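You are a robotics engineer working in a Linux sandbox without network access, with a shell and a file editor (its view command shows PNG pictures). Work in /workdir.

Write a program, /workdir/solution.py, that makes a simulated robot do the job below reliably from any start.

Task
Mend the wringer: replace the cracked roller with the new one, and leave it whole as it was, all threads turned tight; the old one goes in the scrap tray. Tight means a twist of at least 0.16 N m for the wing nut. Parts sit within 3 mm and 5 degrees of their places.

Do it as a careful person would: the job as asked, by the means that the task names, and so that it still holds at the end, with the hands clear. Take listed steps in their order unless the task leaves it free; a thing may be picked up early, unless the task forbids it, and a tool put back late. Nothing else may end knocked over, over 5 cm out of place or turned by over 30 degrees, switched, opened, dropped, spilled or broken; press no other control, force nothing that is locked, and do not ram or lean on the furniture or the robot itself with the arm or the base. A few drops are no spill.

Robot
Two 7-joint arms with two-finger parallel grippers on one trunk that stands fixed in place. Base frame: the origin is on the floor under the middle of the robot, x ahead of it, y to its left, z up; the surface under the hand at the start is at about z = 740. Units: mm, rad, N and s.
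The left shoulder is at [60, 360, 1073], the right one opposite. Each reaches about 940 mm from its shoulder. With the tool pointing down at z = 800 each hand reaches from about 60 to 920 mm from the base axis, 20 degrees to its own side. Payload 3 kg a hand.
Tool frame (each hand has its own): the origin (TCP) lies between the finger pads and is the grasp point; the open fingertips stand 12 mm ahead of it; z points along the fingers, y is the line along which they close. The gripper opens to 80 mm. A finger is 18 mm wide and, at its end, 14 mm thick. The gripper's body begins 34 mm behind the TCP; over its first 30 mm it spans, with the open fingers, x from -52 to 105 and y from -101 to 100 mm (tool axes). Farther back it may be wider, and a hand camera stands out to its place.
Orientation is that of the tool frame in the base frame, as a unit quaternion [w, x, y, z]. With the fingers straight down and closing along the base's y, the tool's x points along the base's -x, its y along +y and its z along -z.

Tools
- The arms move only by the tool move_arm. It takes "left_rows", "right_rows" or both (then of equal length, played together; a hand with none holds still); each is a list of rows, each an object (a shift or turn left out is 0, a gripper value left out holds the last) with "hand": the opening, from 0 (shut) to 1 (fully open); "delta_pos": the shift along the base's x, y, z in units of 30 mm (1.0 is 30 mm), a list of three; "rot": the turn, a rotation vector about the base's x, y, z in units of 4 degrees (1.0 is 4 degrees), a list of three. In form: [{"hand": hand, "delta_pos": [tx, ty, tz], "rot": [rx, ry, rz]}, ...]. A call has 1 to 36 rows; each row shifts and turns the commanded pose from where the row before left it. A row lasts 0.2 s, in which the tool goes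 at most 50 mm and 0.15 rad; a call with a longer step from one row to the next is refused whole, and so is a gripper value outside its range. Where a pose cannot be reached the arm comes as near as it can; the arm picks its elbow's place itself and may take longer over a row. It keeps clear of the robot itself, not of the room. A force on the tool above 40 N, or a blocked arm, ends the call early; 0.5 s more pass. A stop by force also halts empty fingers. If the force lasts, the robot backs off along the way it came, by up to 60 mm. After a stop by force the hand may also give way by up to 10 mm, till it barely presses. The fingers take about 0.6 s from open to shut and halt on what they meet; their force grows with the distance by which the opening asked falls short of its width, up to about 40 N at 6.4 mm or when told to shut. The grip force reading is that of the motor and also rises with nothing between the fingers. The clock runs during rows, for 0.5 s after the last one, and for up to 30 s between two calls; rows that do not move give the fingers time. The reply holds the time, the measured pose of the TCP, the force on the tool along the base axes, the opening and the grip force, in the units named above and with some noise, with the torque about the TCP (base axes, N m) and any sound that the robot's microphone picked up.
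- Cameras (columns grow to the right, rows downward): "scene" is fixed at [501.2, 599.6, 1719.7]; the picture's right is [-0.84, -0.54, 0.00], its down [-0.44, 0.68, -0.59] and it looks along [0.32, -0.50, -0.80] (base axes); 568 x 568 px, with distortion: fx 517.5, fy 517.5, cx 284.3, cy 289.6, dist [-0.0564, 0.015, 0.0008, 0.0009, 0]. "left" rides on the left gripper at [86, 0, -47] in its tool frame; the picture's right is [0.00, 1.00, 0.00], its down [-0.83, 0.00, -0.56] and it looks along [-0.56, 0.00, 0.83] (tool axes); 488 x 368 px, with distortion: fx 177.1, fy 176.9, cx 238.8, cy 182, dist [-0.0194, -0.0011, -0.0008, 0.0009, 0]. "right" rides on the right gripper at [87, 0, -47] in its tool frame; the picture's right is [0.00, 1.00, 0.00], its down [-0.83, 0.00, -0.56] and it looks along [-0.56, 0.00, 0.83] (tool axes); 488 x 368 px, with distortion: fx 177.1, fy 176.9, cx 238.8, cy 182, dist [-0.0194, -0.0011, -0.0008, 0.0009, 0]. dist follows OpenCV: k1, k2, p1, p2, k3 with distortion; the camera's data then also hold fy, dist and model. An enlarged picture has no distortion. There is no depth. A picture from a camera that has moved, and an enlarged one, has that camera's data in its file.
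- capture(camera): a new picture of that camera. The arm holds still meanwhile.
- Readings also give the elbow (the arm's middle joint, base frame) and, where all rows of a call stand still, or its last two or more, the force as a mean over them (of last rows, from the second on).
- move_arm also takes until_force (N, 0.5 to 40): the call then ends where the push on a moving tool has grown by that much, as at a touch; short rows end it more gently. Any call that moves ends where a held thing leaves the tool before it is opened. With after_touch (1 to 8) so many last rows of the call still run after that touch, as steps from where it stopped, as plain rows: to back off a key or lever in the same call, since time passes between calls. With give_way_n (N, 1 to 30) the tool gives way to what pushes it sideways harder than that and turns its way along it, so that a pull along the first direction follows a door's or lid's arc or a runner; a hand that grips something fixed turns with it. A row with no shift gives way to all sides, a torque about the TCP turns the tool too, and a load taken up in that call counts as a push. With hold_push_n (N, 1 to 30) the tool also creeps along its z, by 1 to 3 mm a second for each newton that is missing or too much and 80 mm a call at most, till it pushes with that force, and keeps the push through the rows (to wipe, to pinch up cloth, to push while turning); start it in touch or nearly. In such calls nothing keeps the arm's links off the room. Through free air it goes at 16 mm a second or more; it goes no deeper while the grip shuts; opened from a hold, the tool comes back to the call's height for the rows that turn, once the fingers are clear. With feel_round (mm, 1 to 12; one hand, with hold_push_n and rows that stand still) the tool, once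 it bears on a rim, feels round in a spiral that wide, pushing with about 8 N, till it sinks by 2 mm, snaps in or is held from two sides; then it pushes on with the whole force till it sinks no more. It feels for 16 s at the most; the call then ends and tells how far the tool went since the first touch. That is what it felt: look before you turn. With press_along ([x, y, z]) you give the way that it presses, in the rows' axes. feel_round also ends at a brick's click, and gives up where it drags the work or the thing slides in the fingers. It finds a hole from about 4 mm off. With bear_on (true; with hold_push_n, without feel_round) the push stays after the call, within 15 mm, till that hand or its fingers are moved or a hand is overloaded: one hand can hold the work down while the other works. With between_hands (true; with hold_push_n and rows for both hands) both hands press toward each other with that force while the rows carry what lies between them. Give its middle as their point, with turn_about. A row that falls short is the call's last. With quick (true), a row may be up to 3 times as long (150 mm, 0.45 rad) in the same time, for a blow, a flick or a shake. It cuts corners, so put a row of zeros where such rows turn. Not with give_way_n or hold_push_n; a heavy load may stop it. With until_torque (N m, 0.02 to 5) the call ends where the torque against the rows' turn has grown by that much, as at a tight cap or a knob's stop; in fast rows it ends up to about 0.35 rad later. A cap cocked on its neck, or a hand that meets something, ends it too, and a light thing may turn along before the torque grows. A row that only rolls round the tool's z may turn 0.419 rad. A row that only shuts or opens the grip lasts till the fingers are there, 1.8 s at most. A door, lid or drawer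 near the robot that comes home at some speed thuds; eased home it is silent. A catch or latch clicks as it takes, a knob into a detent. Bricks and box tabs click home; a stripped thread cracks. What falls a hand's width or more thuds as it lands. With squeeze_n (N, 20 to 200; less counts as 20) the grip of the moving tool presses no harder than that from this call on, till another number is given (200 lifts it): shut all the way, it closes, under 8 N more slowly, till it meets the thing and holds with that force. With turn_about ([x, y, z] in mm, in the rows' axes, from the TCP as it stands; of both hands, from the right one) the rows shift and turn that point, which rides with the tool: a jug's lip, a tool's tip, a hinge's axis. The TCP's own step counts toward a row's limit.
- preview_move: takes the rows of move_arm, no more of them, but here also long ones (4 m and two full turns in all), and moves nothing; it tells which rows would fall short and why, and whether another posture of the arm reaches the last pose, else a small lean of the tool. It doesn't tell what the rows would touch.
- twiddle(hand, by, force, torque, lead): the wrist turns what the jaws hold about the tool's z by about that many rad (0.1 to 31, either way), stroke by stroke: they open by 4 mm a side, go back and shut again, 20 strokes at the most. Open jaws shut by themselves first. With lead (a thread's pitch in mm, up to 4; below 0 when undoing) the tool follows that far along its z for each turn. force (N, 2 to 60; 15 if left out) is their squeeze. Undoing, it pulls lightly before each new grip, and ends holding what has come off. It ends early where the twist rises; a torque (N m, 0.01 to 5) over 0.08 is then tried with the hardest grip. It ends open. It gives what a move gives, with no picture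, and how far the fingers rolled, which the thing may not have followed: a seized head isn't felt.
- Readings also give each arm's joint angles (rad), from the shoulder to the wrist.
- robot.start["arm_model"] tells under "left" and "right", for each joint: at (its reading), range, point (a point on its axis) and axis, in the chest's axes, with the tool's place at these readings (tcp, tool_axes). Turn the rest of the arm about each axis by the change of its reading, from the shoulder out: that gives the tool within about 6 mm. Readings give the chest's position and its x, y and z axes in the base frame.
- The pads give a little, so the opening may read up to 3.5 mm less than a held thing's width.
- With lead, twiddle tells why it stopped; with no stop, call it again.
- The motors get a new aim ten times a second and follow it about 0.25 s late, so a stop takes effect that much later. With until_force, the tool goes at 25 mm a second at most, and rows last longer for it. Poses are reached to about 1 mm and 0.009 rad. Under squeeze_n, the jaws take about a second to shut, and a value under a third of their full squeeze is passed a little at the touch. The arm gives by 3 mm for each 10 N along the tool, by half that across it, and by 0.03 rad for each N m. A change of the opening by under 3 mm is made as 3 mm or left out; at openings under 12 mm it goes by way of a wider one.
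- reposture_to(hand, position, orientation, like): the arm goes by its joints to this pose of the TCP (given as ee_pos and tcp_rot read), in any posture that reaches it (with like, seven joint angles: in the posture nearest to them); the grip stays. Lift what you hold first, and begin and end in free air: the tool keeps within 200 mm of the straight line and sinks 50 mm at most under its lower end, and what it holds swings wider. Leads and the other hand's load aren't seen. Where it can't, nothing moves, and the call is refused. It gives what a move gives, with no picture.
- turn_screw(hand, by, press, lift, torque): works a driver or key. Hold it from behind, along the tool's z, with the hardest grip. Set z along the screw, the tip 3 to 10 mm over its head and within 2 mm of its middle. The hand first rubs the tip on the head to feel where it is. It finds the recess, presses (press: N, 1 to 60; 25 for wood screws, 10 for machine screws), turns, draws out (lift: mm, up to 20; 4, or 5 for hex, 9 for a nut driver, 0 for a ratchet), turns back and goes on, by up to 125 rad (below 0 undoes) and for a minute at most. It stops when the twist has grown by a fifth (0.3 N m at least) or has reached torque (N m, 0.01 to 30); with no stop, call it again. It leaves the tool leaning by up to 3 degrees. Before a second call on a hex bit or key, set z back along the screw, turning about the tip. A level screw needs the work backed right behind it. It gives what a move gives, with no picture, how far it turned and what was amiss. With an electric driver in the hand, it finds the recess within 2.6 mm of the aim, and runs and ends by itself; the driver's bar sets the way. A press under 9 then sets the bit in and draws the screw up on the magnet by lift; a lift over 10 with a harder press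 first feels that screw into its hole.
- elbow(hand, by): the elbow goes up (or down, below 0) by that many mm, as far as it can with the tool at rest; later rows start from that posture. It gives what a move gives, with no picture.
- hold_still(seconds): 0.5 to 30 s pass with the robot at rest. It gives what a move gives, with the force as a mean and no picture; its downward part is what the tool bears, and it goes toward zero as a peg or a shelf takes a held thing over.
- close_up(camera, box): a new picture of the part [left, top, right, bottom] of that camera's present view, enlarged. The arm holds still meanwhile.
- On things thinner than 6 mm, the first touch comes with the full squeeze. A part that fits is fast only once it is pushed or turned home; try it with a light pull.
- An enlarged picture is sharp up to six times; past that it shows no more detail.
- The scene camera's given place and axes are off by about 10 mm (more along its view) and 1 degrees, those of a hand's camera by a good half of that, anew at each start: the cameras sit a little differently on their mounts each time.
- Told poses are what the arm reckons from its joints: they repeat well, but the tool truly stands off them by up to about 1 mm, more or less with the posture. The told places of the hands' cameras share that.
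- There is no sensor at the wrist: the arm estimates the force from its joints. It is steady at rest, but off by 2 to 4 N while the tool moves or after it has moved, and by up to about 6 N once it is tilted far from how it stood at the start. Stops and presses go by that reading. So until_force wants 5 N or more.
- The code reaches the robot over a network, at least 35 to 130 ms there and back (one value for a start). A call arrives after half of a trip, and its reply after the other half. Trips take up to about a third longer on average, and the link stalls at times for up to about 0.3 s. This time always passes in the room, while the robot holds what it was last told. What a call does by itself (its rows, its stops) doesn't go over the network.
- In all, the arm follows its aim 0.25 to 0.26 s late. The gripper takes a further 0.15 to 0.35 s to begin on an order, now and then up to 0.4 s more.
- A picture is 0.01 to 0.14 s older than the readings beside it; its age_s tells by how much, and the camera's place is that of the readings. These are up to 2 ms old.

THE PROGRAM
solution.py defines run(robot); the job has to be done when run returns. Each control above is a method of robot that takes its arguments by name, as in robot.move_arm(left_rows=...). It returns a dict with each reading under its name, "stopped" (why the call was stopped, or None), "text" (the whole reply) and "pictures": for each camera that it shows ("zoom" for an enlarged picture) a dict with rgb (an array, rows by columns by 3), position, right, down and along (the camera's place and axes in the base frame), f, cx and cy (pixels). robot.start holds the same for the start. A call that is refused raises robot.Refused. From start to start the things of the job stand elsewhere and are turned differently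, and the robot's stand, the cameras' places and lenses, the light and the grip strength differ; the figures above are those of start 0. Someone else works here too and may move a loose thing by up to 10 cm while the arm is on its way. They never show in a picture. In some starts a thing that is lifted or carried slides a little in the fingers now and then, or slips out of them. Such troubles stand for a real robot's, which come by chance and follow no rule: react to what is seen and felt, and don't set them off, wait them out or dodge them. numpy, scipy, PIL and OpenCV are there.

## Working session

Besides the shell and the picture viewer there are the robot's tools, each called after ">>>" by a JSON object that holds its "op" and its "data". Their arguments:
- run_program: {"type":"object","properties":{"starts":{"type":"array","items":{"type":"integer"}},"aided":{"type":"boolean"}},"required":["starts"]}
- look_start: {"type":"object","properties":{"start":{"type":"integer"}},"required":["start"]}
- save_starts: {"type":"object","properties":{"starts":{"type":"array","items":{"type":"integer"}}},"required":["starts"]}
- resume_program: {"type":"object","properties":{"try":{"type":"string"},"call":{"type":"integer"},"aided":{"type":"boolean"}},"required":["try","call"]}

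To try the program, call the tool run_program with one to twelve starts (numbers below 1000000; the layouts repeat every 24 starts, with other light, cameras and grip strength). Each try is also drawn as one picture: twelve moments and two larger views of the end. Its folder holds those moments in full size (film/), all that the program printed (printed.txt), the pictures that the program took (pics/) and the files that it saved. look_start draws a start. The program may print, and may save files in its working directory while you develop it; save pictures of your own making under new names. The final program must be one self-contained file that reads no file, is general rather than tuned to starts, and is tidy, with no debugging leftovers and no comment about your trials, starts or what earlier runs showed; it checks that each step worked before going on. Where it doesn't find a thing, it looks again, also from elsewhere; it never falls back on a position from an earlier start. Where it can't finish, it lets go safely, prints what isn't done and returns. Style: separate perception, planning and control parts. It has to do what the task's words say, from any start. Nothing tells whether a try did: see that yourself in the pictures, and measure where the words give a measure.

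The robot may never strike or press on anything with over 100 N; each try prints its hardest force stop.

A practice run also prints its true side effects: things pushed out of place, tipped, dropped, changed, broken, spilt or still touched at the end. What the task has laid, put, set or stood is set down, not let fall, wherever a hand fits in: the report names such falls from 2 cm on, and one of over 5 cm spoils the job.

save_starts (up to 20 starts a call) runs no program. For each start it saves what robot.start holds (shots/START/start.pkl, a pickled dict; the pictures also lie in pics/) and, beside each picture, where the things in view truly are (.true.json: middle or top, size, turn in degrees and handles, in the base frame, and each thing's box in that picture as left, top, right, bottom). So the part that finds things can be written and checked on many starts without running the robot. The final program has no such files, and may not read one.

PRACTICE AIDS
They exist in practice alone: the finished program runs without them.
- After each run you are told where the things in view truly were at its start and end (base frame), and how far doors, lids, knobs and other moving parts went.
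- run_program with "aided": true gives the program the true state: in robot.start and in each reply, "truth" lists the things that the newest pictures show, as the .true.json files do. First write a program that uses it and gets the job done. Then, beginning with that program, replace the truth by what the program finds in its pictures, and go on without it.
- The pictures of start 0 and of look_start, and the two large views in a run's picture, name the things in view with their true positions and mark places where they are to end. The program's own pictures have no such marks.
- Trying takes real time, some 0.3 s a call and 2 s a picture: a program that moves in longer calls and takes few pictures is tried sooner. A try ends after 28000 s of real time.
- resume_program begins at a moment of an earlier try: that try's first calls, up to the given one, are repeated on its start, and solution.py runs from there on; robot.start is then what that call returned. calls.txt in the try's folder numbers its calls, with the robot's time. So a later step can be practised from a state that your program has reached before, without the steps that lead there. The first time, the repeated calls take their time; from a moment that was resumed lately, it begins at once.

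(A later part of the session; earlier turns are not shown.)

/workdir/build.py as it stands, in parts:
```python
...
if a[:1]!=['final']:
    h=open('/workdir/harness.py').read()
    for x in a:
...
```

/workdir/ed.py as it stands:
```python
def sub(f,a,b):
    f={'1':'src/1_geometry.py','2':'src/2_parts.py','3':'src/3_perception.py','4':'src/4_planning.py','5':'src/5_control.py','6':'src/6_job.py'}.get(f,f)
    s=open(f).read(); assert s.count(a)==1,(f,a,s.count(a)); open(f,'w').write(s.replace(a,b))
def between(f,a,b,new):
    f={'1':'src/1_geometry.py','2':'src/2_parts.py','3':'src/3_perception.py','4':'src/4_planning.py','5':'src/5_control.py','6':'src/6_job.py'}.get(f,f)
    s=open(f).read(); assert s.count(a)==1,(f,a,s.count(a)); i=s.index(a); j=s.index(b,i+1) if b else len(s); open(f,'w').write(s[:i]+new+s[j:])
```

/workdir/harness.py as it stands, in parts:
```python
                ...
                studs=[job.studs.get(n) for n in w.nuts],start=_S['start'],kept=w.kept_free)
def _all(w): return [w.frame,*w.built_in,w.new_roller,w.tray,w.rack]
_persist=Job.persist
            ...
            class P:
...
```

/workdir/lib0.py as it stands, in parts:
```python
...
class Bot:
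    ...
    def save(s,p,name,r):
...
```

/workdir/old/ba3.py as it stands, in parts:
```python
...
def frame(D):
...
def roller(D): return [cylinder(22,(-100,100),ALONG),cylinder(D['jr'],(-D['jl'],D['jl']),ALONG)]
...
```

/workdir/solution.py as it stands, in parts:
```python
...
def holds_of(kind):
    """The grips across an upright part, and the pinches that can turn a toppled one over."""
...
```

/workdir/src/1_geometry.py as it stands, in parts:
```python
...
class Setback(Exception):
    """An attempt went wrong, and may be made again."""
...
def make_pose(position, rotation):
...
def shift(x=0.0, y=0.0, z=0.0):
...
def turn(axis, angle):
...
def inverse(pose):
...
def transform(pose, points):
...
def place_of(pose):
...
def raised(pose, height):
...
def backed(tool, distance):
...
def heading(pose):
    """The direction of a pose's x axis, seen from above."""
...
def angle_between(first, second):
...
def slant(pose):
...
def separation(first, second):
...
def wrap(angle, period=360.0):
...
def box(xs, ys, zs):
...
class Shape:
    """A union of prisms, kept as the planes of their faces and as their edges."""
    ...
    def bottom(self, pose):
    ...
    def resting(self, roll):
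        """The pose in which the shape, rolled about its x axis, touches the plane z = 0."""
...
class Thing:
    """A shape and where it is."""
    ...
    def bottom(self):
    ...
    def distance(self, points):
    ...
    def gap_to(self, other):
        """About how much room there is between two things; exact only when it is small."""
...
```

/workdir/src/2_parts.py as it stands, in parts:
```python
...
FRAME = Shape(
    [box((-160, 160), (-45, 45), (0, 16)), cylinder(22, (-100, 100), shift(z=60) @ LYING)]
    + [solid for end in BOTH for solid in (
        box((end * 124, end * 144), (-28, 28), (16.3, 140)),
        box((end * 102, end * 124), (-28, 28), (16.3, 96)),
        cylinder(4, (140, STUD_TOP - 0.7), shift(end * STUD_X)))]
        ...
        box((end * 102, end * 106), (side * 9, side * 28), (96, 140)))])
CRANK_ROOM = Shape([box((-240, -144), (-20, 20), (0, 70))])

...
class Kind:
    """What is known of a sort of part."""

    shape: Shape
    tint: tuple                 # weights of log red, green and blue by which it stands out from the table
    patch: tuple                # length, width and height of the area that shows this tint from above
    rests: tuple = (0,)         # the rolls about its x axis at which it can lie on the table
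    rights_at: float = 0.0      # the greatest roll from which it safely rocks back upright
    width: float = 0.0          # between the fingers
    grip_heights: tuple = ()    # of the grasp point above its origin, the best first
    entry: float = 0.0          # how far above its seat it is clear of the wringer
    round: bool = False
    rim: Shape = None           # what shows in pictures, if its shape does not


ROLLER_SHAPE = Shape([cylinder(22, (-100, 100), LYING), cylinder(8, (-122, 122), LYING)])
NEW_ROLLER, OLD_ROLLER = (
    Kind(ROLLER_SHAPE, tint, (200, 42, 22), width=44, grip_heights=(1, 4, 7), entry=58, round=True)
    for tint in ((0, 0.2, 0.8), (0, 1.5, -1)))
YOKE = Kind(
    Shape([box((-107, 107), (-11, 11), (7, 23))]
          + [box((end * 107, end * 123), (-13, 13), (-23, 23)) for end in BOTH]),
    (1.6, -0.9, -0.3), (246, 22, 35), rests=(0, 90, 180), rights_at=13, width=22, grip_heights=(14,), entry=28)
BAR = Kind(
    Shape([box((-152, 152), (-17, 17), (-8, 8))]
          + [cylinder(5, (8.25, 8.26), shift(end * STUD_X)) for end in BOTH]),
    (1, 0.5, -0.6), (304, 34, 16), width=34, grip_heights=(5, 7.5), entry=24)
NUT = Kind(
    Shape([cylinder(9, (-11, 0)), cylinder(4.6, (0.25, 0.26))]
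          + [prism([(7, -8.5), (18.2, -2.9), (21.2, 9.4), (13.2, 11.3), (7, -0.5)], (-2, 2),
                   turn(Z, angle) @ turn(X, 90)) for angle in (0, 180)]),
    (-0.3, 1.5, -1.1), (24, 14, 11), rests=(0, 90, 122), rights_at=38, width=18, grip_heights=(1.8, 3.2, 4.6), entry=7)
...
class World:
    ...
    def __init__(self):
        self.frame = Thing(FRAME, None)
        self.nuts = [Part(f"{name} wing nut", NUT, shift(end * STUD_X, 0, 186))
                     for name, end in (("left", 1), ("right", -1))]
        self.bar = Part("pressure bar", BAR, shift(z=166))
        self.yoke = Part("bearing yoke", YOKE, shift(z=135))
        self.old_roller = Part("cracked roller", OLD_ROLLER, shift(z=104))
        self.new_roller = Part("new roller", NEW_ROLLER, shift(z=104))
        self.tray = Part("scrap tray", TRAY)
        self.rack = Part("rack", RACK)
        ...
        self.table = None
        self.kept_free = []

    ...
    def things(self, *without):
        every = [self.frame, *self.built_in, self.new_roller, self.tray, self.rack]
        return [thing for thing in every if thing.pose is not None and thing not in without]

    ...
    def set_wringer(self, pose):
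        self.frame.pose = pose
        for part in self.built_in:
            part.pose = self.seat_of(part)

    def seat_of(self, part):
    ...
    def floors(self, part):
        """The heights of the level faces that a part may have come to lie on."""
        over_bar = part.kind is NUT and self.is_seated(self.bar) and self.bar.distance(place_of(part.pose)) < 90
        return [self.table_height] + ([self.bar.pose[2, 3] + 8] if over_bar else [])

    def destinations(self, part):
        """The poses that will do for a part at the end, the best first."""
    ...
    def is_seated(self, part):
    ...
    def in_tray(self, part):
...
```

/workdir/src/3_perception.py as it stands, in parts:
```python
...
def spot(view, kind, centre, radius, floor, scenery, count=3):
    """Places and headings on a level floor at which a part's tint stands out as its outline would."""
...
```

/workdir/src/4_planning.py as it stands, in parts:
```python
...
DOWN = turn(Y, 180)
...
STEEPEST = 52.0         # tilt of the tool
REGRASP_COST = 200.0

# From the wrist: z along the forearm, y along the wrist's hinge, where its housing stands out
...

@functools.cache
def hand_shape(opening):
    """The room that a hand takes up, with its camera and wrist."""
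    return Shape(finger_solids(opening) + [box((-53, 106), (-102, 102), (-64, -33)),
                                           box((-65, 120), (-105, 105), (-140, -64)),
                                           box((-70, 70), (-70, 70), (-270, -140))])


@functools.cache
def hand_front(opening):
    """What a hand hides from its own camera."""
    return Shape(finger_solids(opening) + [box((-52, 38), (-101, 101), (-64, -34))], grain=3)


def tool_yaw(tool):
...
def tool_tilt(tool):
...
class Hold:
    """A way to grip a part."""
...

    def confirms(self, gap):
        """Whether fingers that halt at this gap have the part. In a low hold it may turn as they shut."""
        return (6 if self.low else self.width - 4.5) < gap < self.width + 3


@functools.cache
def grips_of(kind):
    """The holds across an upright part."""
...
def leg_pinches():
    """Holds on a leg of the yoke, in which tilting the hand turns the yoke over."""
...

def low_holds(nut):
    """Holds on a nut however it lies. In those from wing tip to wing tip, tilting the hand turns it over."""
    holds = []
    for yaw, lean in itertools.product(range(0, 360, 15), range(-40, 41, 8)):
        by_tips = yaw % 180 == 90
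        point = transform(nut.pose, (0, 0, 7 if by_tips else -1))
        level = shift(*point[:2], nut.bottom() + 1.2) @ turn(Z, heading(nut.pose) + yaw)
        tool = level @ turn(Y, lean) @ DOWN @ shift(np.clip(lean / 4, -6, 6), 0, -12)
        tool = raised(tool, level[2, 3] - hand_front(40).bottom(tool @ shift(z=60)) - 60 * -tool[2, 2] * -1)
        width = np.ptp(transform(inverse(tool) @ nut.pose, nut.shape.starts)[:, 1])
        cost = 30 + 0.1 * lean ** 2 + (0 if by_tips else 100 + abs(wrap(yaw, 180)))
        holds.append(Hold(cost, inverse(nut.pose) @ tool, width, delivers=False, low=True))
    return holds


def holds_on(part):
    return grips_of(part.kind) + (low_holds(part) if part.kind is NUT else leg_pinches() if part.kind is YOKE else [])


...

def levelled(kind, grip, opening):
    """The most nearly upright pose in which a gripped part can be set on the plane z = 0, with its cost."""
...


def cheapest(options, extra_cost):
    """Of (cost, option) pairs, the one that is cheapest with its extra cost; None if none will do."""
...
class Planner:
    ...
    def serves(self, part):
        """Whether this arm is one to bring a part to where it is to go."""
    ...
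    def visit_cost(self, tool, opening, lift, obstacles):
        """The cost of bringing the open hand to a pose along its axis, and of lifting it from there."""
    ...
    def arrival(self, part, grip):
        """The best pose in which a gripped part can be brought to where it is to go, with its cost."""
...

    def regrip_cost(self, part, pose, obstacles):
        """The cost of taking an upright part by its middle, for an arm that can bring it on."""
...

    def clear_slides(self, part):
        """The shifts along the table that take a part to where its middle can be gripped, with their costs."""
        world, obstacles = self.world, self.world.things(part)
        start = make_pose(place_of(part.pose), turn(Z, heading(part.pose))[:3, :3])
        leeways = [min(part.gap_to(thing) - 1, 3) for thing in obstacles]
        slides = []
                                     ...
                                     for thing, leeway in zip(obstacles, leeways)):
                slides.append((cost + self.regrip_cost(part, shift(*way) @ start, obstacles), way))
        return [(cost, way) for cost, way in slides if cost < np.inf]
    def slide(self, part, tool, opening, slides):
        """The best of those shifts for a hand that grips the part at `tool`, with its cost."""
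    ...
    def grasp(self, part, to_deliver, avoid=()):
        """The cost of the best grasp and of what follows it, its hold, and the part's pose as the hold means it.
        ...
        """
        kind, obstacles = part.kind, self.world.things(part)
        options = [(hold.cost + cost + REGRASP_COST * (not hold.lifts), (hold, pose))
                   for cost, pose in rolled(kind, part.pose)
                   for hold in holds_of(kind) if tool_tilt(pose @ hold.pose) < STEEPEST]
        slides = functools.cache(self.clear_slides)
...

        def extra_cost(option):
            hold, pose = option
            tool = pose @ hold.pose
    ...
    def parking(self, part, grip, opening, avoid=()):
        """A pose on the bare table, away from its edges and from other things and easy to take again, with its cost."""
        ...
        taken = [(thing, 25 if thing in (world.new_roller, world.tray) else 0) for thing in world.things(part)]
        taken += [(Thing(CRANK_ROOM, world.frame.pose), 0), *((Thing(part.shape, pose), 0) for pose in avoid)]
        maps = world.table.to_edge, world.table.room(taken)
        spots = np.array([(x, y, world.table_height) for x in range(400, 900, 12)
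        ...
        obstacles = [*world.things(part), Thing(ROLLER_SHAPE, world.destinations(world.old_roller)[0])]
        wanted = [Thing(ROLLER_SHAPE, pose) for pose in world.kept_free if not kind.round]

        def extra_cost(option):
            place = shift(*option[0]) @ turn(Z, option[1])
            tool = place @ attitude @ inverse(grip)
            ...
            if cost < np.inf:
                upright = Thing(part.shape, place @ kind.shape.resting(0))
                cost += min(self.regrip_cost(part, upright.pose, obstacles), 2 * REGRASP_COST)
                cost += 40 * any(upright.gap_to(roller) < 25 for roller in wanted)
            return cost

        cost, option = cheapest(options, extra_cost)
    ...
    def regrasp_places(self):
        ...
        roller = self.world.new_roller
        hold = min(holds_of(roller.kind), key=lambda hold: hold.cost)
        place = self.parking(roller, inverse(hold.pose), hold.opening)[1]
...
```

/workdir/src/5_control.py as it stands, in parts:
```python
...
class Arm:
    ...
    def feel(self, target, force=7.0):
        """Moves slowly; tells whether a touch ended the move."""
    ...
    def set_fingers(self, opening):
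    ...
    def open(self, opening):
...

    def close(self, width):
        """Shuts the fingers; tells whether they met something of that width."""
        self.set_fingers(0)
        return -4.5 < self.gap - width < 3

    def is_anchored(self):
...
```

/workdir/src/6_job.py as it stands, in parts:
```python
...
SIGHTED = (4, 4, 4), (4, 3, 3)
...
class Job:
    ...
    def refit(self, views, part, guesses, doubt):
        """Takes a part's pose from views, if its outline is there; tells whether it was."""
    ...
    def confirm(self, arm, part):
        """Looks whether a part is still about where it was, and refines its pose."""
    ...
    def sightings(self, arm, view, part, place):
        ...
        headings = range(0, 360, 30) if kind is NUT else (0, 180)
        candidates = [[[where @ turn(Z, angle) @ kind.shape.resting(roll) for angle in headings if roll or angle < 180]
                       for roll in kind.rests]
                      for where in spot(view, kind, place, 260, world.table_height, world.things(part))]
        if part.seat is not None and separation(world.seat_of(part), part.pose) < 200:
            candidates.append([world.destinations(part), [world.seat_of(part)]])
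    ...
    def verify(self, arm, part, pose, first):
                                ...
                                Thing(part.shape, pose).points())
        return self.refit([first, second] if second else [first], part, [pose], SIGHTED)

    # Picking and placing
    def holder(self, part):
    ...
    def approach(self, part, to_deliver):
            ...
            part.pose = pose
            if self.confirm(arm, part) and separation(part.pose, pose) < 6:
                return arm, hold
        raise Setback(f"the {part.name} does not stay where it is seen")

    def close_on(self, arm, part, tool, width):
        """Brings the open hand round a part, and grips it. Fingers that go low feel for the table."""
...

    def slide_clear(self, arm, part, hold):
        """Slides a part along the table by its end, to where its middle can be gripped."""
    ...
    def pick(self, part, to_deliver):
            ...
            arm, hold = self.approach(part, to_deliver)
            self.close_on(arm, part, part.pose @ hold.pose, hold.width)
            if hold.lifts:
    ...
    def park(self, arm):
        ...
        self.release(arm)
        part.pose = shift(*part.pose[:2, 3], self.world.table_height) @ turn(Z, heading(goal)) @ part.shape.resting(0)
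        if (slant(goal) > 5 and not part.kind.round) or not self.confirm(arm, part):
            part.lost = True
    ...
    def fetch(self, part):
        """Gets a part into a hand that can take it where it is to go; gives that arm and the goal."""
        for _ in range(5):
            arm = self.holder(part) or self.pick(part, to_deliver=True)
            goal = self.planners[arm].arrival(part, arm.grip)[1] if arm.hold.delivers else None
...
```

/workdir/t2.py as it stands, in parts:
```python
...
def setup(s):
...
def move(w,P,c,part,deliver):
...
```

```bash
cd /workdir && cat > /tmp/e.py <<'EOF'
from ed import *
sub('2','''    rights_at: float = 0.0 ''','''    rights_at: float = 8.0 ''')
sub('4','''
    def confirms(self, gap):
        """Whether fingers that halt at this gap have the part. In a low hold it may turn as they shut."""
        return (6 if self.low else self.width - 4.5) < gap < self.width + 3
''','')
between('4','''def low_holds(nut):''','''def holds_on''','''def low_holds(nut):
    """Holds on a nut however it lies. In those from wing tip to wing tip, tilting the hand turns it over."""
    holds = []
    for yaw, lean in itertools.product(range(0, 360, 15), range(-40, 41, 8)):
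        by_tips, aside = yaw % 180 == 90, np.clip(lean / 4, -6, 6)
        x, y, _ = transform(nut.pose, (0, 0, 7 if by_tips else -1))
        height = nut.bottom() + 1.2 + (9 - abs(aside)) * abs(np.sin(np.radians(lean)))
        tool = shift(x, y, height) @ turn(Z, heading(nut.pose) + yaw) @ turn(Y, lean) @ DOWN @ shift(aside, 0, -12)
        across = transform(inverse(tool) @ nut.pose, nut.shape.starts)[:, 1]
        holds.append(Hold(30 + 0.1 * lean ** 2 + (0 if by_tips else 100 + abs(wrap(yaw, 180))),
                          inverse(nut.pose) @ tool @ shift(y=(across.min() + across.max()) / 2),
                          np.ptp(across), delivers=False, low=True))
    return holds


''')
between('4','''def levelled(kind''','''def cheapest''','''def landing_cost(kind, pose):
    """The cost of letting a part go in this attitude, by how it then comes to lie."""
    if kind.round:
        return 3 * abs(angle_between(pose[:3, 0], Z) - 90)
    if slant(pose) <= kind.rights_at:
        return 3 * slant(pose)
    return min([np.inf] + [3 * rest + 2 * abs(slant(pose) - rest) for rest in kind.rests[1:]
                           if abs(slant(pose) - rest) < 13])


def levelled(kind, grip, opening):
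    """The most nearly upright pose in which a gripped part can be set on the plane z = 0, with its cost."""
    def lowered(pose):
        pose = make_pose((0, 0, 0), (turn(Z, -heading(pose)) @ pose)[:3, :3])
        return raised(pose, -kind.shape.bottom(pose))

    def hand_cost(pose):
        tool = lowered(pose) @ inverse(grip)
        fingers, hand = hand_front(opening).bottom(tool), hand_shape(opening).bottom(tool)
        return 0 if fingers > -6 and hand >= min(fingers, 4) else np.inf

    poses = [tilted @ grip for tilted in TILTED]
    cost, pose = cheapest([(landing_cost(kind, pose), pose) for pose in poses], hand_cost)
    if pose is None:
        return cost, None
    return cost, raised(lowered(pose), max(-hand_shape(opening).bottom(lowered(pose) @ inverse(grip)), 0))


''')
sub('4','''REGRASP_COST = 200.0
''','''TILTED = [turn(Y, tilt) @ DOWN for tilt in sorted(range(-50, 51), key=abs)]
REGRASP_COST = 200.0
''')
sub('4',"for hold in holds_of(kind) if tool_tilt","for hold in holds if tool_tilt")
sub('4',"        kind, obstacles = part.kind, self.world.things(part)\n        options = [(hold.cost","        kind, holds, obstacles = part.kind, holds_on(part), self.world.things(part)\n        options = [(hold.cost")
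sub('4',"min(holds_of(roller.kind)","min(grips_of(roller.kind)")
sub('4','''                cost += 40 * any(upright.gap_to(roller) < 25 for roller in wanted)
''','''                cost += 40 * any(upright.gap_to(roller) < 25 for roller in wanted)
                cost += toppled * sum(2 * max(margin - upright.gap_to(thing), 0) for thing, margin in elbow_room)
''')
sub('4','''        wanted = [Thing(ROLLER_SHAPE, pose) for pose in world.kept_free if not kind.round]
''','''        wanted = [Thing(ROLLER_SHAPE, pose) for pose in world.kept_free if not kind.round]
        toppled = not kind.round and slant(attitude) > kind.rights_at
        elbow_room = [(thing, 110 if thing is world.frame else 60) for thing in world.things(*world.built_in)]
''')
# control
sub('5','''    def close(self, width):
        """Shuts the fingers; tells whether they met something of that width."""
        self.set_fingers(0)
        return -4.5 < self.gap - width < 3
''','''    def close(self, width, give=4.5):
        """Shuts the fingers; tells whether they met something of that width."""
        self.set_fingers(0)
        return width - give < self.gap < width + 3
''')
# job
sub('6','''        candidates = [[[where @ turn(Z, angle) @ kind.shape.resting(roll) for angle in headings if roll or angle < 180]
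                       for roll in kind.rests]
                      for where in spot(view, kind, place, 260, world.table_height, world.things(part))]
''','''        places = [where for floor in world.floors(part)
                  for where in spot(view, kind, place, 260, floor, world.things(part), count=4)
                  if floor == world.table_height or world.bar.distance(place_of(where)) < 8]
        candidates = [[[where @ turn(Z, angle) @ kind.shape.resting(roll) for angle in headings if roll or angle < 180]
                       for roll in kind.rests] for where in places]
''')
sub('6','''        return self.refit([first, second] if second else [first], part, [pose], SIGHTED)
''','''        found = self.refit([first, second] if second else [first], part, [pose], SIGHTED)
        if found and part.bottom() < self.world.table_height + 2:
            part.pose = raised(part.pose, self.world.table_height - part.bottom())
        return found
''')
sub('6','''            if self.confirm(arm, part) and separation(part.pose, pose) < 6:
                return arm, hold
''','''            if self.confirm(arm, part) and separation(part.pose, pose) < 6:
                if hold.low:
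                    part.pose = shift(*part.pose[:2, 3] - pose[:2, 3]) @ pose
                return arm, hold
''')
between('6','''    def close_on(self''','''    def slide_clear''','''    def close_on(self, arm, part, tool, width, low=False):
        """Brings the open hand round a part, and grips it. Fingers that go low feel for the face beneath."""
        play = arm.hand().shape.bottom(tool) - (part.bottom() if low else self.world.table_height)
        arm.move(backed(tool, 32), step=15)
        if arm.feel(raised(tool, -play - 3.5) if play < 2 else tool):
            if arm.pose[2, 3] > tool[2, 3] + 3:
                self.misses.append(tool)
                raise Setback(f"the fingers met something beside the {part.name}")
            arm.move(shift(*tool[:2, 3] - arm.aim[:2, 3], 0.8) @ arm.aim)
        if not arm.close(width, give=width - 6 if low else 4.5):
            part.lost = True
            raise Setback(f"the fingers missed the {part.name}")

''')
sub('6',"self.close_on(arm, part, part.pose @ hold.pose, hold.width)","self.close_on(arm, part, part.pose @ hold.pose, hold.width, hold.low)")
sub('6','''        for _ in range(5):
            arm = self.holder(part) or''','''        for _ in range(8):
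            arm = self.holder(part) or''')
sub('2','''        over_bar = part.kind is NUT and self.is_seated(self.bar) and self.bar.distance(place_of(part.pose)) < 90
''','''        over_bar = part.kind is NUT and self.is_seated(self.bar) and part.gap_to(self.bar) < 90
''')
EOF
python3 /tmp/e.py; cat > t3.py <<'EOF'
# offline: righting plans
import sys; sys.argv[0]='x'
exec(open('/workdir/t2.py').read())
def chain(w,P,c,part):
    out=''
    for _ in range(6):
        pl={h:P[h].grasp(part,True) for h in P}; h=min(pl,key=lambda h:pl[h][0]+0.05*abs(part.pose[1,3]-P[h].reach.shoulder[1])); cost,hold,pose=pl[h]
        if hold is None: return out+'NONE '
        g=inverse(hold.pose); out+=f" {h}{cost:.0f}[w{hold.width:.0f} t{tool_tilt(pose@hold.pose):.0f}]"
        if not hold.lifts:
            way=P[h].slide(part,pose@hold.pose,hold.opening,P[h].clear_slides(part))[1]; part.pose=shift(*way)@part.pose; out+=f"~{way[:2].round()}"; continue
        goal=P[h].arrival(part,g)[1] if hold.delivers else None
        if goal is not None: return out+' OK'
        p=P[h].parking(part,g,round(hold.width+12))[1]
        if p is None: return out+'NOPARK '
        out+=f"({p[0,3]-c[0]:.0f},{p[1,3]-c[1]:.0f},{heading(p):.0f} res{slant(p):.0f} t{tool_tilt(p@hold.pose):.0f})"
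        rest=0 if slant(p)<=part.kind.rights_at else min(part.kind.rests,key=lambda r:abs(r-slant(p)))
        part.pose=shift(*p[:2,3],740)@turn(Z,heading(p))@part.shape.resting(rest*np.sign(p[2,1]))
    return out+'LOOP '
rng=np.random.default_rng(int(sys.argv[2]))
for k in range(int(sys.argv[3])):
    s=rng.integers(24); w,P,c=setup(s); w.new_roller.pose=w.seat_of(w.new_roller); w.old_roller.pose=w.destinations(w.old_roller)[0]
    if sys.argv[1]=='nut':
        part=w.nuts[k%2]; roll=rng.choice([0,90,90,122]); extra=turn(Z,rng.choice([-17,17])) if roll==90 else np.eye(4)
    else:
        part=w.yoke; roll=rng.choice([90,90,-90,180]); extra=np.eye(4); w.bar.pose=shift(c[0]-150,c[1]-150,748)@turn(Z,90)
        for n,sg in zip(w.nuts,(1,-1)): n.pose=shift(c[0]-120,c[1]+sg*420,751)
    while True:
        u,v=rng.uniform(-170,30),(rng.uniform(60,400)*(1 if k%2==0 else -1) if part.kind is NUT else rng.uniform(-100,300)); hd=rng.uniform(0,360) if part.kind is NUT else rng.normal(90,20)+180*rng.integers(2)
        part.pose=shift(c[0]+u,c[1]+v,740)@turn(Z,hd)@part.shape.resting(roll)@extra; part.pose=raised(part.pose,740-part.bottom())
        if min(part.gap_to(t) for t in w.things(part))>0.5 and not w.in_tray(part) and w.rack.distance(place_of(part.pose)-[0,0,6])>12: break
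    t0=time.time(); print(s,f'u{u:.0f} v{v:.0f} h{hd:.0f} roll{roll} gap{part.gap_to(w.frame):.0f}:',chain(w,P,c,part),'%.0fs'%(time.time()-t0),flush=True)
EOF
(timeout 500 python3 t3.py nut 0 20 > /tmp/n.txt 2>&1 &) ; timeout 500 python3 t3.py yoke 0 10; cat /tmp/n.txt
```

```text
20 u-135 v245 h84 roll-90 gap76:  l312[w16 t30](40,516,-30 res10 t50) l56[w22 t6] OK 18s
7 u-106 v138 h286 roll90 gap5:  r305[w16 t30](-104,240,90 res10 t50) l10[w22 t0] OK 16s
18 u-160 v62 h247 roll90 gap43:  r304[w16 t30](-116,216,90 res10 t50) l11[w22 t0] OK 19s
2 u-71 v112 h77 roll-90 gap18:  l318[w16 t30](26,516,-30 res10 t50) l41[w22 t0] OK 8s
9 u-157 v237 h285 roll90 gap50:  l312[w16 t30](40,516,150 res10 t50) l10[w22 t0] OK 12s
8 u-122 v255 h75 roll90 gap62:  l530[w16 t30](64,492,165 res90 t30) l311[w16 t30](40,516,150 res10 t50) l0[w22 t0] OK 21s
2 u-89 v264 h98 roll180 gap14:  l543[w16 t36](14,492,180 res94 t50) l530[w16 t30](14,504,165 res90 t30) l530[w16 t30](14,504,165 res90 t30) l530[w16 t30](14,504,165 res90 t30) l530[w16 t30](14,504,165 res90 t30) l530[w16 t30](14,504,165 res90 t30)LOOP  38s
14 u-87 v232 h88 roll180 gap32:  l539[w16 t36](88,516,-30 res94 t50) l312[w16 t30](40,516,-30 res10 t50) l56[w22 t6] OK 29s
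8 u-157 v190 h118 roll90 gap27:  l317[w16 t30](40,516,150 res10 t50) l0[w22 t0] OK 12s
9 u-76 v265 h266 roll180 gap25:  l538[w16 t36](88,516,150 res94 t50) l318[w16 t30](40,516,150 res10 t50) l10[w22 t0] OK 23s
20 u-162 v66 h293 roll90 gap61:  r345[w42 t16](-104,228,90 res26 t48) l0[w18 t0] OK 7s
6 u-135 v-353 h195 roll90 gap127:  r623[w22 t0](-70,-492,-120 res90 t0) r359[w42 t8](-94,-492,-150 res33 t49) r6[w18 t0] OK 75s
1 u-164 v102 h241 roll90 gap63:  l346[w42 t16](-104,264,105 res26 t48) l0[w18 t0] OK 10s
10 u-47 v-190 h359 roll90 gap15: NONE  1s
19 u-92 v106 h260 roll122 gap24:  l531[w42 t8](-106,444,120 res90 t24) l348[w42 t16](-106,264,120 res26 t48) l6[w18 t0] OK 48s
20 u-73 v-362 h336 roll90 gap119:  r354[w42 t16](-92,-432,180 res26 t48) r0[w18 t0] OK 11s
7 u-56 v169 h214 roll90 gap2:  l575[w41 t24](-116,264,90 res26 t45) l0[w18 t0] OK 7s
```

```bash
cd /workdir && ls runs/023_start24/pics | head -40 | tr '\n' ' '; python3 - <<'EOF'
from PIL import Image
import glob
fs=sorted(glob.glob('/workdir/runs/023_start24/pics/*.png'))
print(len(fs))
sel=fs[10:16]
ims=[Image.open(f).convert('RGB').rotate(180) for f in sel]
M=Image.new('RGB',(488*3,372*2))
for k,i in enumerate(ims): M.paste(i,(488*(k%3),372*(k//3)))
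M.save('/workdir/v/crank.png'); print(sel)
EOF
```

```text
000_left.json 000_left.png 000_right.json 000_right.png 000_scene.json 000_scene.png 002_left.json 002_left.png 004_right.json 004_right.png 005_scene.json 005_scene.png 010_zoom.json 010_zoom.png 013_zoom.json 013_zoom.png 017_zoom.json 017_zoom.png 020_zoom.json 020_zoom.png 024_zoom.json 024_zoom.png 027_zoom.json 027_zoom.png 030_left.json 030_left.png 033_zoom.json 033_zoom.png 037_zoom.json 037_zoom.png 040_zoom.json 040_zoom.png 044_zoom.json 044_zoom.png 047_zoom.json 047_zoom.png 051_zoom.json 051_zoom.png 054_right.json 054_right.png 71
['/workdir/runs/023_start24/pics/024_zoom.png', '/workdir/runs/023_start24/pics/027_zoom.png', '/workdir/runs/023_start24/pics/030_left.png', '/workdir/runs/023_start24/pics/033_zoom.png', '/workdir/runs/023_start24/pics/037_zoom.png', '/workdir/runs/023_start24/pics/040_zoom.png']
```

View /workdir/v/crank.png

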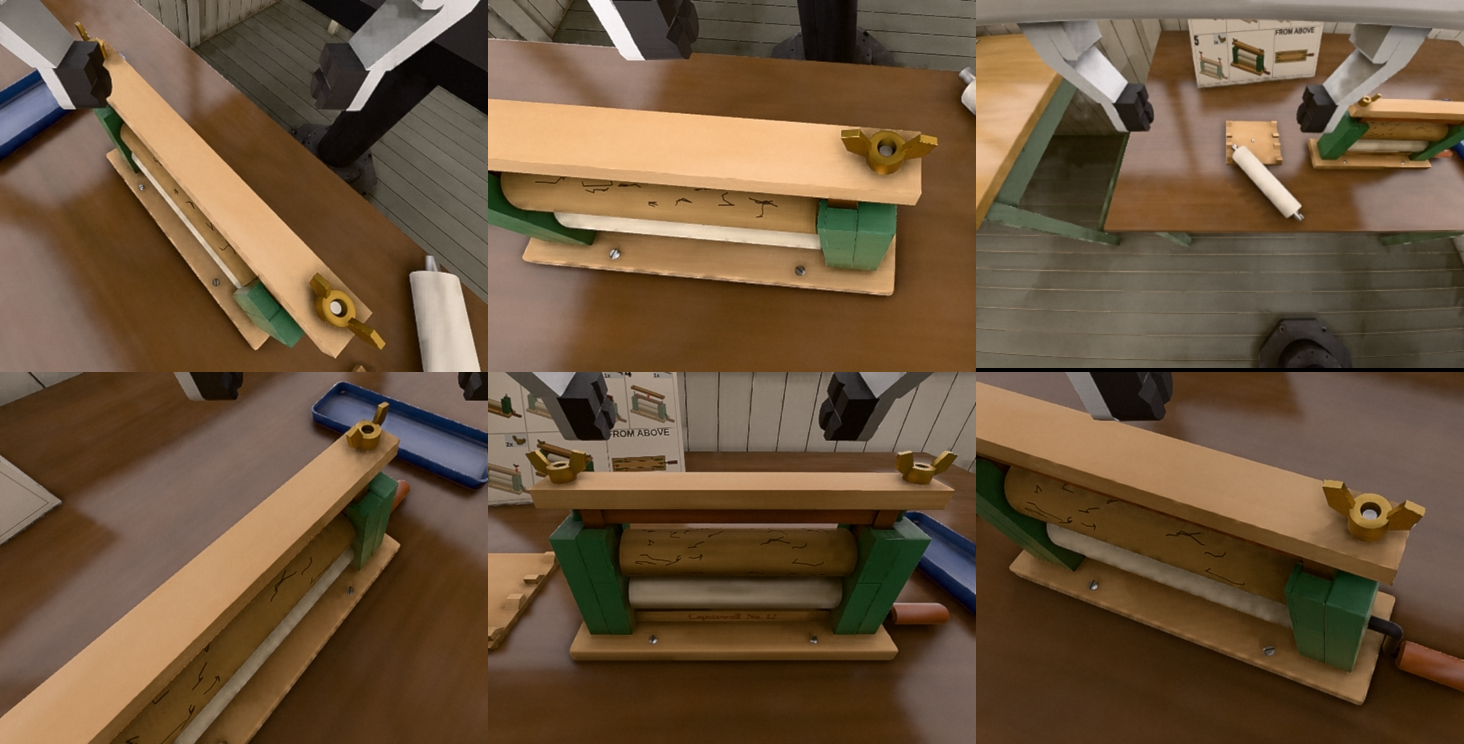

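```bash
cd /workdir && cat > /tmp/e.py <<'EOF'
from ed import *
sub('2','''CRANK_ROOM = Shape([box((-240, -144), (-20, 20), (0, 70))])''','''CRANK = Shape([box((-175, -145), (-9, 9), (12, 68)), box((-240, -170), (-14, 14), (6, 38))])''')
sub('2','''        self.frame = Thing(FRAME, None)
''','''        self.frame, self.crank = Thing(FRAME, None), Thing(CRANK, None)
''')
sub('2',"every = [self.frame, *self.built_in","every = [self.frame, self.crank, *self.built_in")
sub('2',"        self.frame.pose = pose\n","        self.frame.pose = self.crank.pose = pose\n")
between('4','''def holds_on(part):''','''@functools.cache
def fits_round''','''def holds_on(kind, pose):
    return grips_of(kind) + (low_holds(pose) if kind is NUT else leg_pinches() if kind is YOKE else [])


''')
between('4','''def low_holds(nut):''','''def holds_on''','''def low_holds(pose):
    """Holds on a nut however it lies. In those from wing tip to wing tip, tilting the hand turns it over."""
    holds = []
    for yaw, lean in itertools.product(range(0, 360, 15), range(-40, 41, 8)):
        by_tips, aside = yaw % 180 == 90, np.clip(lean / 4, -6, 6)
        x, y, _ = transform(pose, (0, 0, 7 if by_tips else -1))
        height = NUT.shape.bottom(pose) + 1.2 + (9 - abs(aside)) * abs(np.sin(np.radians(lean)))
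        tool = shift(x, y, height) @ turn(Z, heading(pose) + yaw) @ turn(Y, lean) @ DOWN @ shift(aside, 0, -12)
        across = transform(inverse(tool) @ pose, NUT.shape.starts)[:, 1]
        holds.append(Hold(30 + 0.1 * lean ** 2 + (0 if by_tips else 100 + abs(wrap(yaw, 180))),
                          inverse(pose) @ tool @ shift(y=(across.min() + across.max()) / 2),
                          np.ptp(across), delivers=False, low=True))
    return holds


''')
between('4','''def landing_cost(kind''','''def levelled''','''def landing(kind, pose):
    """The roll at which a part comes to lie when it is let go in this attitude, and the cost of that."""
    if kind.round:
        return 0, 3 * abs(angle_between(pose[:3, 0], Z) - 90)
    if slant(pose) <= kind.rights_at:
        return 0, 3 * slant(pose)
    rest = min(kind.rests, key=lambda rest: abs(slant(pose) - rest))
    drop = abs(slant(pose) - rest)
    return np.copysign(rest, pose[2, 1]), 3 * rest + 2 * drop if rest and drop < 13 else np.inf


''')
sub('4',"(landing_cost(kind, pose), pose)","(landing(kind, pose)[1], pose)")
sub('4','''def cheapest(options''','''@functools.cache
def best_holds(kind, roll):
    """The holds to take for a part that rests at this roll on a bare table."""
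    pose, found = kind.shape.resting(roll), [(np.inf, None)]
    for hold in sorted(holds_on(kind, pose), key=lambda hold: hold.cost):
        tool = pose @ hold.pose
        if (hold.cost < min(cost for cost, _ in found) + 4 and tool_tilt(tool) < STEEPEST
                and hand_shape(hold.opening).bottom(tool) > -0.5 and fits_round(kind, hold)):
            found.append((hold.cost + levelled(kind, inverse(hold.pose), hold.opening)[0], hold))
    least = min(cost for cost, _ in found)
    return [hold for cost, hold in found if cost < least + 3]


def cheapest(options''')
between('4','''    def regrip_cost(self''','''    def clear_slides''','''    def regrip_cost(self, part, place, roll, obstacles):
        """The cost of taking a part well where it rests at this roll, for an arm that can bring it on."""
        pose = place @ part.shape.resting(roll)
        return min([np.inf] + [planner.visit_cost(pose @ hold.pose, hold.opening, 50, obstacles) for planner in self.team
                               if planner.serves(part) for hold in best_holds(part.kind, roll)])

''')
sub('4','''        start = make_pose(place_of(part.pose), turn(Z, heading(part.pose))[:3, :3])
''','''        start = shift(*part.pose[:2, 3], max(part.bottom(), world.table_height)) @ turn(Z, heading(part.pose))
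''')
sub('4',"self.regrip_cost(part, shift(*way) @ start, obstacles)","self.regrip_cost(part, shift(*way) @ start, 0, obstacles)")
sub('4',"holds_on(part), self.world","holds_on(part.kind, part.pose), self.world")
sub('4','''        taken += [(Thing(CRANK_ROOM, world.frame.pose), 0), *((Thing(part.shape, pose), 0) for pose in avoid)]
''','''        taken += [(Thing(part.shape, pose), 0) for pose in avoid]
''')
between('4','''        toppled = not kind.round''','''        def extra_cost(option):
            place = shift''','''        roll = landing(kind, attitude)[0]

''')
between('4','''                upright = Thing(part.shape, place @ kind''','''            return cost

        cost, option = cheapest(options, extra_cost)
        return cost, None if''','''                cost += min(self.regrip_cost(part, place, roll, obstacles), 2 * REGRASP_COST)
                cost += 40 * any(Thing(part.shape, place @ attitude).gap_to(roller) < 25 for roller in wanted)
''')
sub('4','''        hold = min(grips_of(roller.kind), key=lambda hold: hold.cost)
''','''        hold = best_holds(roller.kind, 0)[0]
''')
sub('6','''        part.pose = shift(*part.pose[:2, 3], self.world.table_height) @ turn(Z, heading(goal)) @ part.shape.resting(0)
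''','''        place = shift(*part.pose[:2, 3], self.world.table_height) @ turn(Z, heading(goal))
        part.pose = place @ part.shape.resting(landing(part.kind, goal)[0])
''')
sub('harness.py',"def _all(w): return [w.frame,*w.built_in,w.new_roller,w.tray,w.rack]","def _all(w): return [w.frame,*w.built_in,w.new_roller,w.tray,w.rack,w.crank]")
EOF
python3 /tmp/e.py; cat > /tmp/a.py <<'EOF'
exec(open('/workdir/dev.py').read())
for nm,k in (('nut',NUT),('yoke',YOKE),('bar',BAR),('roller',NEW_ROLLER)):
    for r in k.rests+((-90,) if nm=='yoke' else ()):
        t0=time.time(); hs=best_holds(k,r); p=k.shape.resting(r)
        print(nm,r,len(hs),[(h.cost,round(tool_tilt(p@h.pose)),round(slant(levelled(k,inverse(h.pose),h.opening)[1])),place_of(h.pose).round().tolist()) for h in hs][:8],'%.1fs'%(time.time()-t0))
EOF
python3 /tmp/a.py; (timeout 500 python3 t3.py nut 0 20 > /tmp/n.txt 2>&1 &) ; timeout 500 python3 t3.py yoke 0 10; cat /tmp/n.txt
```

```text
nut 0 2 [(0.0, 0, 0, [0.0, 0.0, 2.0]), (0.0, 0, 0, [0.0, 0.0, 2.0])] 0.1s
nut 90 2 [(36.4, 8, 33, [0.0, 5.0, 7.0]), (55.6, 16, 26, [0.0, 6.0, 6.0])] 0.1s
nut 122 1 [(30.0, 0, 90, [-0.0, 8.0, 2.0])] 1.0s
yoke 0 2 [(0.0, 0, 0, [0.0, 0.0, 14.0]), (0.0, 0, 0, [0.0, 0.0, 14.0])] 0.3s
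yoke 90 2 [(52, 30, 10, [115.0, 15.0, -4.0]), (52, 30, 10, [-115.0, 15.0, -4.0])] 3.9s
yoke 180 8 [(32, 36, 94, [115.0, -10.0, -15.0]), (32, 36, 94, [115.0, -10.0, -20.0]), (32, 36, 94, [115.0, 10.0, -15.0]), (32, 36, 94, [115.0, 10.0, -20.0]), (32, 36, 94, [-115.0, -10.0, -15.0]), (32, 36, 94, [-115.0, -10.0, -20.0]), (32, 36, 94, [-115.0, 10.0, -15.0]), (32, 36, 94, [-115.0, 10.0, -20.0])] 7.2s
yoke -90 2 [(52, 30, 10, [115.0, -15.0, -4.0]), (52, 30, 10, [-115.0, -15.0, -4.0])] 3.9s
bar 0 2 [(0.0, 0, 0, [0.0, 0.0, 5.0]), (0.0, 0, 0, [0.0, 0.0, 5.0])] 0.0s
roller 0 2 [(0.0, 0, 0, [0.0, 0.0, 1.0]), (0.0, 0, 0, [0.0, 0.0, 1.0])] 0.0s
20 u-135 v245 h84 roll-90 gap76:  l312[w16 t30](40,516,-30 res10 t50) l56[w22 t6] OK 30s
7 u-106 v138 h286 roll90 gap5:  r305[w16 t30](-104,240,90 res10 t50) l10[w22 t0] OK 30s
18 u-160 v62 h247 roll90 gap43:  r304[w16 t30](-116,216,90 res10 t50) l11[w22 t0] OK 33s
2 u-71 v112 h77 roll-90 gap18:  l318[w16 t30](26,516,-30 res10 t50) l41[w22 t0] OK 13s
9 u-157 v237 h285 roll90 gap50:  l312[w16 t30](40,516,150 res10 t50) l10[w22 t0] OK 22s
8 u-122 v255 h75 roll90 gap62:  l529[w16 t30](4,480,165 res90 t30) l311[w16 t30](40,516,150 res10 t50) l0[w22 t0] OK 40s
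2 u-89 v264 h98 roll180 gap14:  l557[w16 t36](2,516,165 res94 t50) l319[w16 t30](2,480,165 res10 t50) l9[w22 t0] OK 36s
14 u-87 v232 h88 roll180 gap32:  l539[w16 t36](40,516,-30 res94 t50) l312[w16 t30](40,516,-30 res10 t50) l56[w22 t6] OK 35s
8 u-157 v190 h118 roll90 gap27:  l317[w16 t30](40,516,150 res10 t50) l0[w22 t0] OK 14s
9 u-76 v265 h266 roll180 gap25:  l538[w16 t36](40,516,150 res94 t50) l311[w16 t30](40,516,150 res10 t50) l10[w22 t0] OK 28s
20 u-162 v66 h293 roll90 gap61:  r345[w42 t16](-104,228,90 res26 t48) l0[w18 t0] OK 12s
6 u-135 v-353 h195 roll90 gap127:  r623[w22 t0](-70,-492,-120 res90 t0) r359[w42 t8](-94,-492,-150 res33 t49) r6[w18 t0] OK 69s
1 u-164 v102 h241 roll90 gap63:  l346[w42 t16](-104,264,105 res26 t48) l0[w18 t0] OK 17s
10 u-47 v-190 h359 roll90 gap15: NONE  1s
19 u-92 v106 h260 roll122 gap24:  l523[w42 t8](-106,264,120 res90 t24) l347[w42 t16](-106,264,120 res26 t48) l6[w18 t0] OK 19s
20 u-73 v-362 h336 roll90 gap119:  r354[w42 t16](-92,-432,180 res26 t48) r0[w18 t0] OK 17s
7 u-56 v169 h214 roll90 gap2:  l575[w41 t24](-116,264,90 res26 t45) l0[w18 t0] OK 10s
12 u-153 v-343 h283 roll90 gap125:  r357[w42 t16](-118,-228,90 res26 t48) r8[w18 t0] OK 50s
9 u-140 v213 h287 roll90 gap69:  l346[w42 t16](-104,264,90 res26 t48) l0[w18 t0] OK 10s
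16 u-160 v-198 h71 roll0 gap85:  r0[w18 t0] OK 8s
22 u-130 v380 h131 roll0 gap151:  l0[w18 t0] OK 1s
15 u-44 v-375 h159 roll0 gap127:  r20[w18 t0] OK 0s
11 u-70 v205 h223 roll122 gap23:  l536[w42 t8](-104,264,120 res90 t24) l347[w42 t16](-104,264,120 res26 t48) l0[w18 t0] OK 22s
0 v-216 h273 roll122 gap31: NONE  1s
9 u-13 v201 h264 roll90 gap17:  l646[w22 t16](-116,348,-90 res90 t0) l347[w42 t16](-104,264,120 res26 t48) l0[w18 t0] OK 25s
12 u-140 v-391 h320 roll90 gap164:  r357[w42 t16](-118,-228,90 res26 t48) r8[w18 t0] OK 42s
9 u-74 v139 h289 roll122 gap13:  l733[w37 t24](4,468,-0 res90 t17) l355[w42 t16](-104,264,120 res26 t48) l0[w18 t0] OK 96s
```

```bash
cd /workdir && python3 build.py seq=0,1,9,2,10,1,9,2,10 drill=80,0,0
```

```text
1995 lines
```

>>> {"op": "run_program", "data": {"starts": [24,25,29,30], "aided": true}}

```text
start 24: the program ran to its end; ended at 1344 s after 761 calls; force stops 0; side effects: none; picture: runs/024_start24/film.png
truly, at the start (base frame, mm): new roller middle [678.0, 302.0, 766.0], turned -142.0 degrees; bearing yoke middle [770.0, 0.0, 875.0], turned -90.0 degrees; pressure bar middle [770.0, 0.0, 906.0], turned -90.0 degrees; wing nut middle [770.0, 134.0, 926.0], turned -90.0 degrees; wing nut middle [770.0, -134.0, 926.0], turned -90.0 degrees; cracked roller middle [770.0, 0.0, 844.0], turned -90.0 degrees; scrap top [835.0, -327.0, 744.0], turned 9.0 degrees
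truly, at the end (base frame, mm): new roller middle [678.0, 302.0, 766.0], turned -142.0 degrees; bearing yoke middle [770.0, 0.0, 875.0], turned -90.0 degrees; pressure bar middle [771.0, 0.0, 906.0], turned -90.0 degrees; wing nut middle [770.0, 134.0, 929.0], turned 25.0 degrees; wing nut middle [770.0, -134.0, 928.0], turned 150.0 degrees; cracked roller middle [770.0, 0.0, 844.0], turned -90.0 degrees; scrap top [835.0, -327.0, 744.0], turned 9.0 degrees; wringer crank middle [770.0, -18.0, 797.0], turned to -0.0 degrees (shut 0.0, open 360.0); scrap tray middle [835.0, -327.0, 752.0], turned 9.0 degrees
truly, parts that move: wringer crank turns from 0 (shut) to 360 (open) degrees: 0 at the start, 0 to 0 on the way, -0 at the end
DRILL drop left wing nut [693.1 470.5 864.1|19.0 p0.2 r-1.2]
Setback (screw on the left wing nut): the left wing nut slipped out of the fingers.
Setback (screw on the left wing nut): the left wing nut slipped out of the fingers.
Setback (screw on the left wing nut): the left wing nut slipped out of the fingers.
Setback (screw on the left wing nut): the left wing nut slipped out of the fingers.
DRILL drop right wing nut [663.5 -213.5 830.4|-179.9 p0.1 r0.1]
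Setback (take off the right wing nut): the right wing nut slipped out of the fingers.
DRILL drop right wing nut [651.9 -341.0 792.7|-69.3 p-17.6 r58.5]
DRILL drop left wing nut [699.5 405.4 895.8|52.8 p0.7 r-0.4]
Setback (screw on the left wing nut): the left wing nut slipped out of the fingers.
DRILL drop right wing nut [776.3 -339.7 895.8|118.8 p0.5 r-0.3]
DRILL drop right wing nut [784.2 -501.0 889.1|89.4 p-0.2 r0.0]
Setback (screw on the right wing nut): the right wing nut slipped out of the fingers.
The wringer is mended.

start 25: the program ran to its end; ended at 1105 s after 622 calls; force stops 0; side effects: none; picture: runs/024_start25/film.png
truly, at the start (base frame, mm): new roller middle [595.0, 209.0, 762.0], turned 73.0 degrees; bearing yoke middle [720.0, 0.0, 875.0], turned -90.0 degrees; pressure bar middle [720.0, 0.0, 906.0], turned -90.0 degrees; wing nut middle [720.0, 134.0, 926.0], turned -90.0 degrees; wing nut middle [720.0, -134.0, 926.0], turned -90.0 degrees; cracked roller middle [720.0, 0.0, 844.0], turned -90.0 degrees; scrap top [790.0, -268.0, 744.0], turned 19.0 degrees
truly, at the end (base frame, mm): new roller middle [595.0, 209.0, 762.0], turned 73.0 degrees; bearing yoke middle [720.0, 0.0, 875.0], turned -90.0 degrees; pressure bar middle [720.0, 0.0, 906.0], turned -90.0 degrees; wing nut middle [720.0, 134.0, 928.0], turned -155.0 degrees; wing nut middle [720.0, -134.0, 927.0], turned 154.0 degrees; cracked roller middle [720.0, 0.0, 844.0], turned -90.0 degrees; scrap top [790.0, -268.0, 744.0], turned 19.0 degrees; wringer crank middle [720.0, -18.0, 797.0], turned to 0.0 degrees (shut 0.0, open 360.0); scrap tray middle [790.0, -268.0, 752.0], turned 19.0 degrees
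truly, parts that move: wringer crank turns from 0 (shut) to 360 (open) degrees: 0 at the start, 0 to 0 on the way, 0 at the end
DRILL drop left wing nut [628.9 519.5 888.1|44.2 p0.6 r-0.7]
Setback (screw on the left wing nut): the left wing nut slipped out of the fingers.
DRILL drop right wing nut [765.2 -427.7 841.1|122.0 p-0.2 r-0.1]
DRILL drop right wing nut [762.4 -424.5 958.8|105.6 p0.1 r0.5]
DRILL drop left wing nut [603.6 520.0 803.1|90.3 p-0.7 r0.8]
DRILL drop left wing nut [666.0 318.7 957.0|173.7 p-0.6 r-0.1]
DRILL drop right wing nut [655.1 -321.6 900.9|-140.0 p0.2 r0.1]
DRILL drop right wing nut [615.2 -439.7 935.4|150.1 p-0.3 r0.1]
Setback (screw on the right wing nut): the right wing nut slipped out of the fingers.
The wringer is mended.

start 29: the program ran to its end; ended at 1092 s after 618 calls; force stops 0; side effects: none; picture: runs/024_start29/film.png
truly, at the start (base frame, mm): new roller middle [820.0, 344.0, 770.0], turned -23.0 degrees; bearing yoke middle [720.0, 50.0, 875.0], turned -90.0 degrees; pressure bar middle [720.0, 50.0, 906.0], turned -90.0 degrees; wing nut middle [720.0, 184.0, 926.0], turned -90.0 degrees; wing nut middle [720.0, -84.0, 926.0], turned -90.0 degrees; cracked roller middle [720.0, 50.0, 844.0], turned -90.0 degrees; scrap top [781.0, -323.0, 744.0], turned 6.0 degrees
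truly, at the end (base frame, mm): new roller middle [820.0, 344.0, 770.0], turned -23.0 degrees; bearing yoke middle [719.0, 50.0, 875.0], turned -90.0 degrees; pressure bar middle [720.0, 50.0, 906.0], turned -90.0 degrees; wing nut middle [720.0, 184.0, 927.0], turned 28.0 degrees; wing nut middle [720.0, -84.0, 928.0], turned 159.0 degrees; cracked roller middle [720.0, 50.0, 844.0], turned -90.0 degrees; scrap top [781.0, -323.0, 744.0], turned 6.0 degrees; wringer crank middle [720.0, 32.0, 797.0], turned to -0.0 degrees (shut 0.0, open 360.0); scrap tray middle [781.0, -323.0, 752.0], turned 6.0 degrees
truly, parts that move: wringer crank turns from 0 (shut) to 360 (open) degrees: 0 at the start, 0 to 0 on the way, -0 at the end
DRILL drop left wing nut [669.1 333.3 911.1|18.3 p0.5 r0.1]
Setback (take off the left wing nut): the left wing nut slipped out of the fingers.
DRILL drop right wing nut [682.3 -116.6 956.8|-48.3 p0.0 r0.2]
DRILL drop right wing nut [616.8 -191.1 853.5|-149.8 p-0.2 r0.0]
Setback (take off the right wing nut): the right wing nut slipped out of the fingers.
DRILL drop right wing nut [621.4 -186.5 956.2|38.0 p0.9 r-0.2]
Setback (screw on the right wing nut): the right wing nut slipped out of the fingers.
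Setback (screw on the right wing nut): the right wing nut slipped out of the fingers.
The wringer is mended.

start 30: the program ran to its end; ended at 890 s after 508 calls; force stops 0; side effects: none; picture: runs/024_start30/film.png
truly, at the start (base frame, mm): new roller middle [737.0, 338.0, 770.0], turned 8.0 degrees; bearing yoke middle [770.0, 50.0, 875.0], turned -90.0 degrees; pressure bar middle [770.0, 50.0, 906.0], turned -90.0 degrees; wing nut middle [770.0, 184.0, 926.0], turned -90.0 degrees; wing nut middle [770.0, -84.0, 926.0], turned -90.0 degrees; cracked roller middle [770.0, 50.0, 844.0], turned -90.0 degrees; scrap top [815.0, -291.0, 744.0], turned -5.0 degrees
truly, at the end (base frame, mm): new roller middle [737.0, 334.0, 770.0], turned 8.0 degrees; bearing yoke middle [770.0, 50.0, 875.0], turned -90.0 degrees; pressure bar middle [770.0, 50.0, 906.0], turned -90.0 degrees; wing nut middle [698.0, 379.0, 751.0], turned -25.0 degrees; wing nut middle [770.0, -84.0, 929.0], turned 153.0 degrees; cracked roller middle [770.0, 50.0, 844.0], turned -90.0 degrees; scrap top [815.0, -291.0, 744.0], turned -5.0 degrees; scrap tray middle [815.0, -291.0, 752.0], turned -5.0 degrees
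truly, parts that move: wringer crank turns from 0 (shut) to 360 (open) degrees: 0 at the start, 0 to 0 on the way, 0 at the end
DRILL drop left wing nut [688.7 516.8 822.9|44.6 p-0.5 r0.7]
Setback (take off the left wing nut): the left wing nut slipped out of the fingers.
DRILL drop left wing nut [663.3 479.8 843.1|90.2 p0.0 r-0.6]
Setback (take off the left wing nut): the left wing nut slipped out of the fingers.
DRILL drop left wing nut [703.6 367.1 916.3|153.5 p-0.5 r-0.3]
Setback (screw on the left wing nut): the left wing nut slipped out of the fingers.
Stopped: the left wing nut is nowhere in sight. Not done: screw on the left wing nut; take off the right wing nut; screw on the right wing nut.
```

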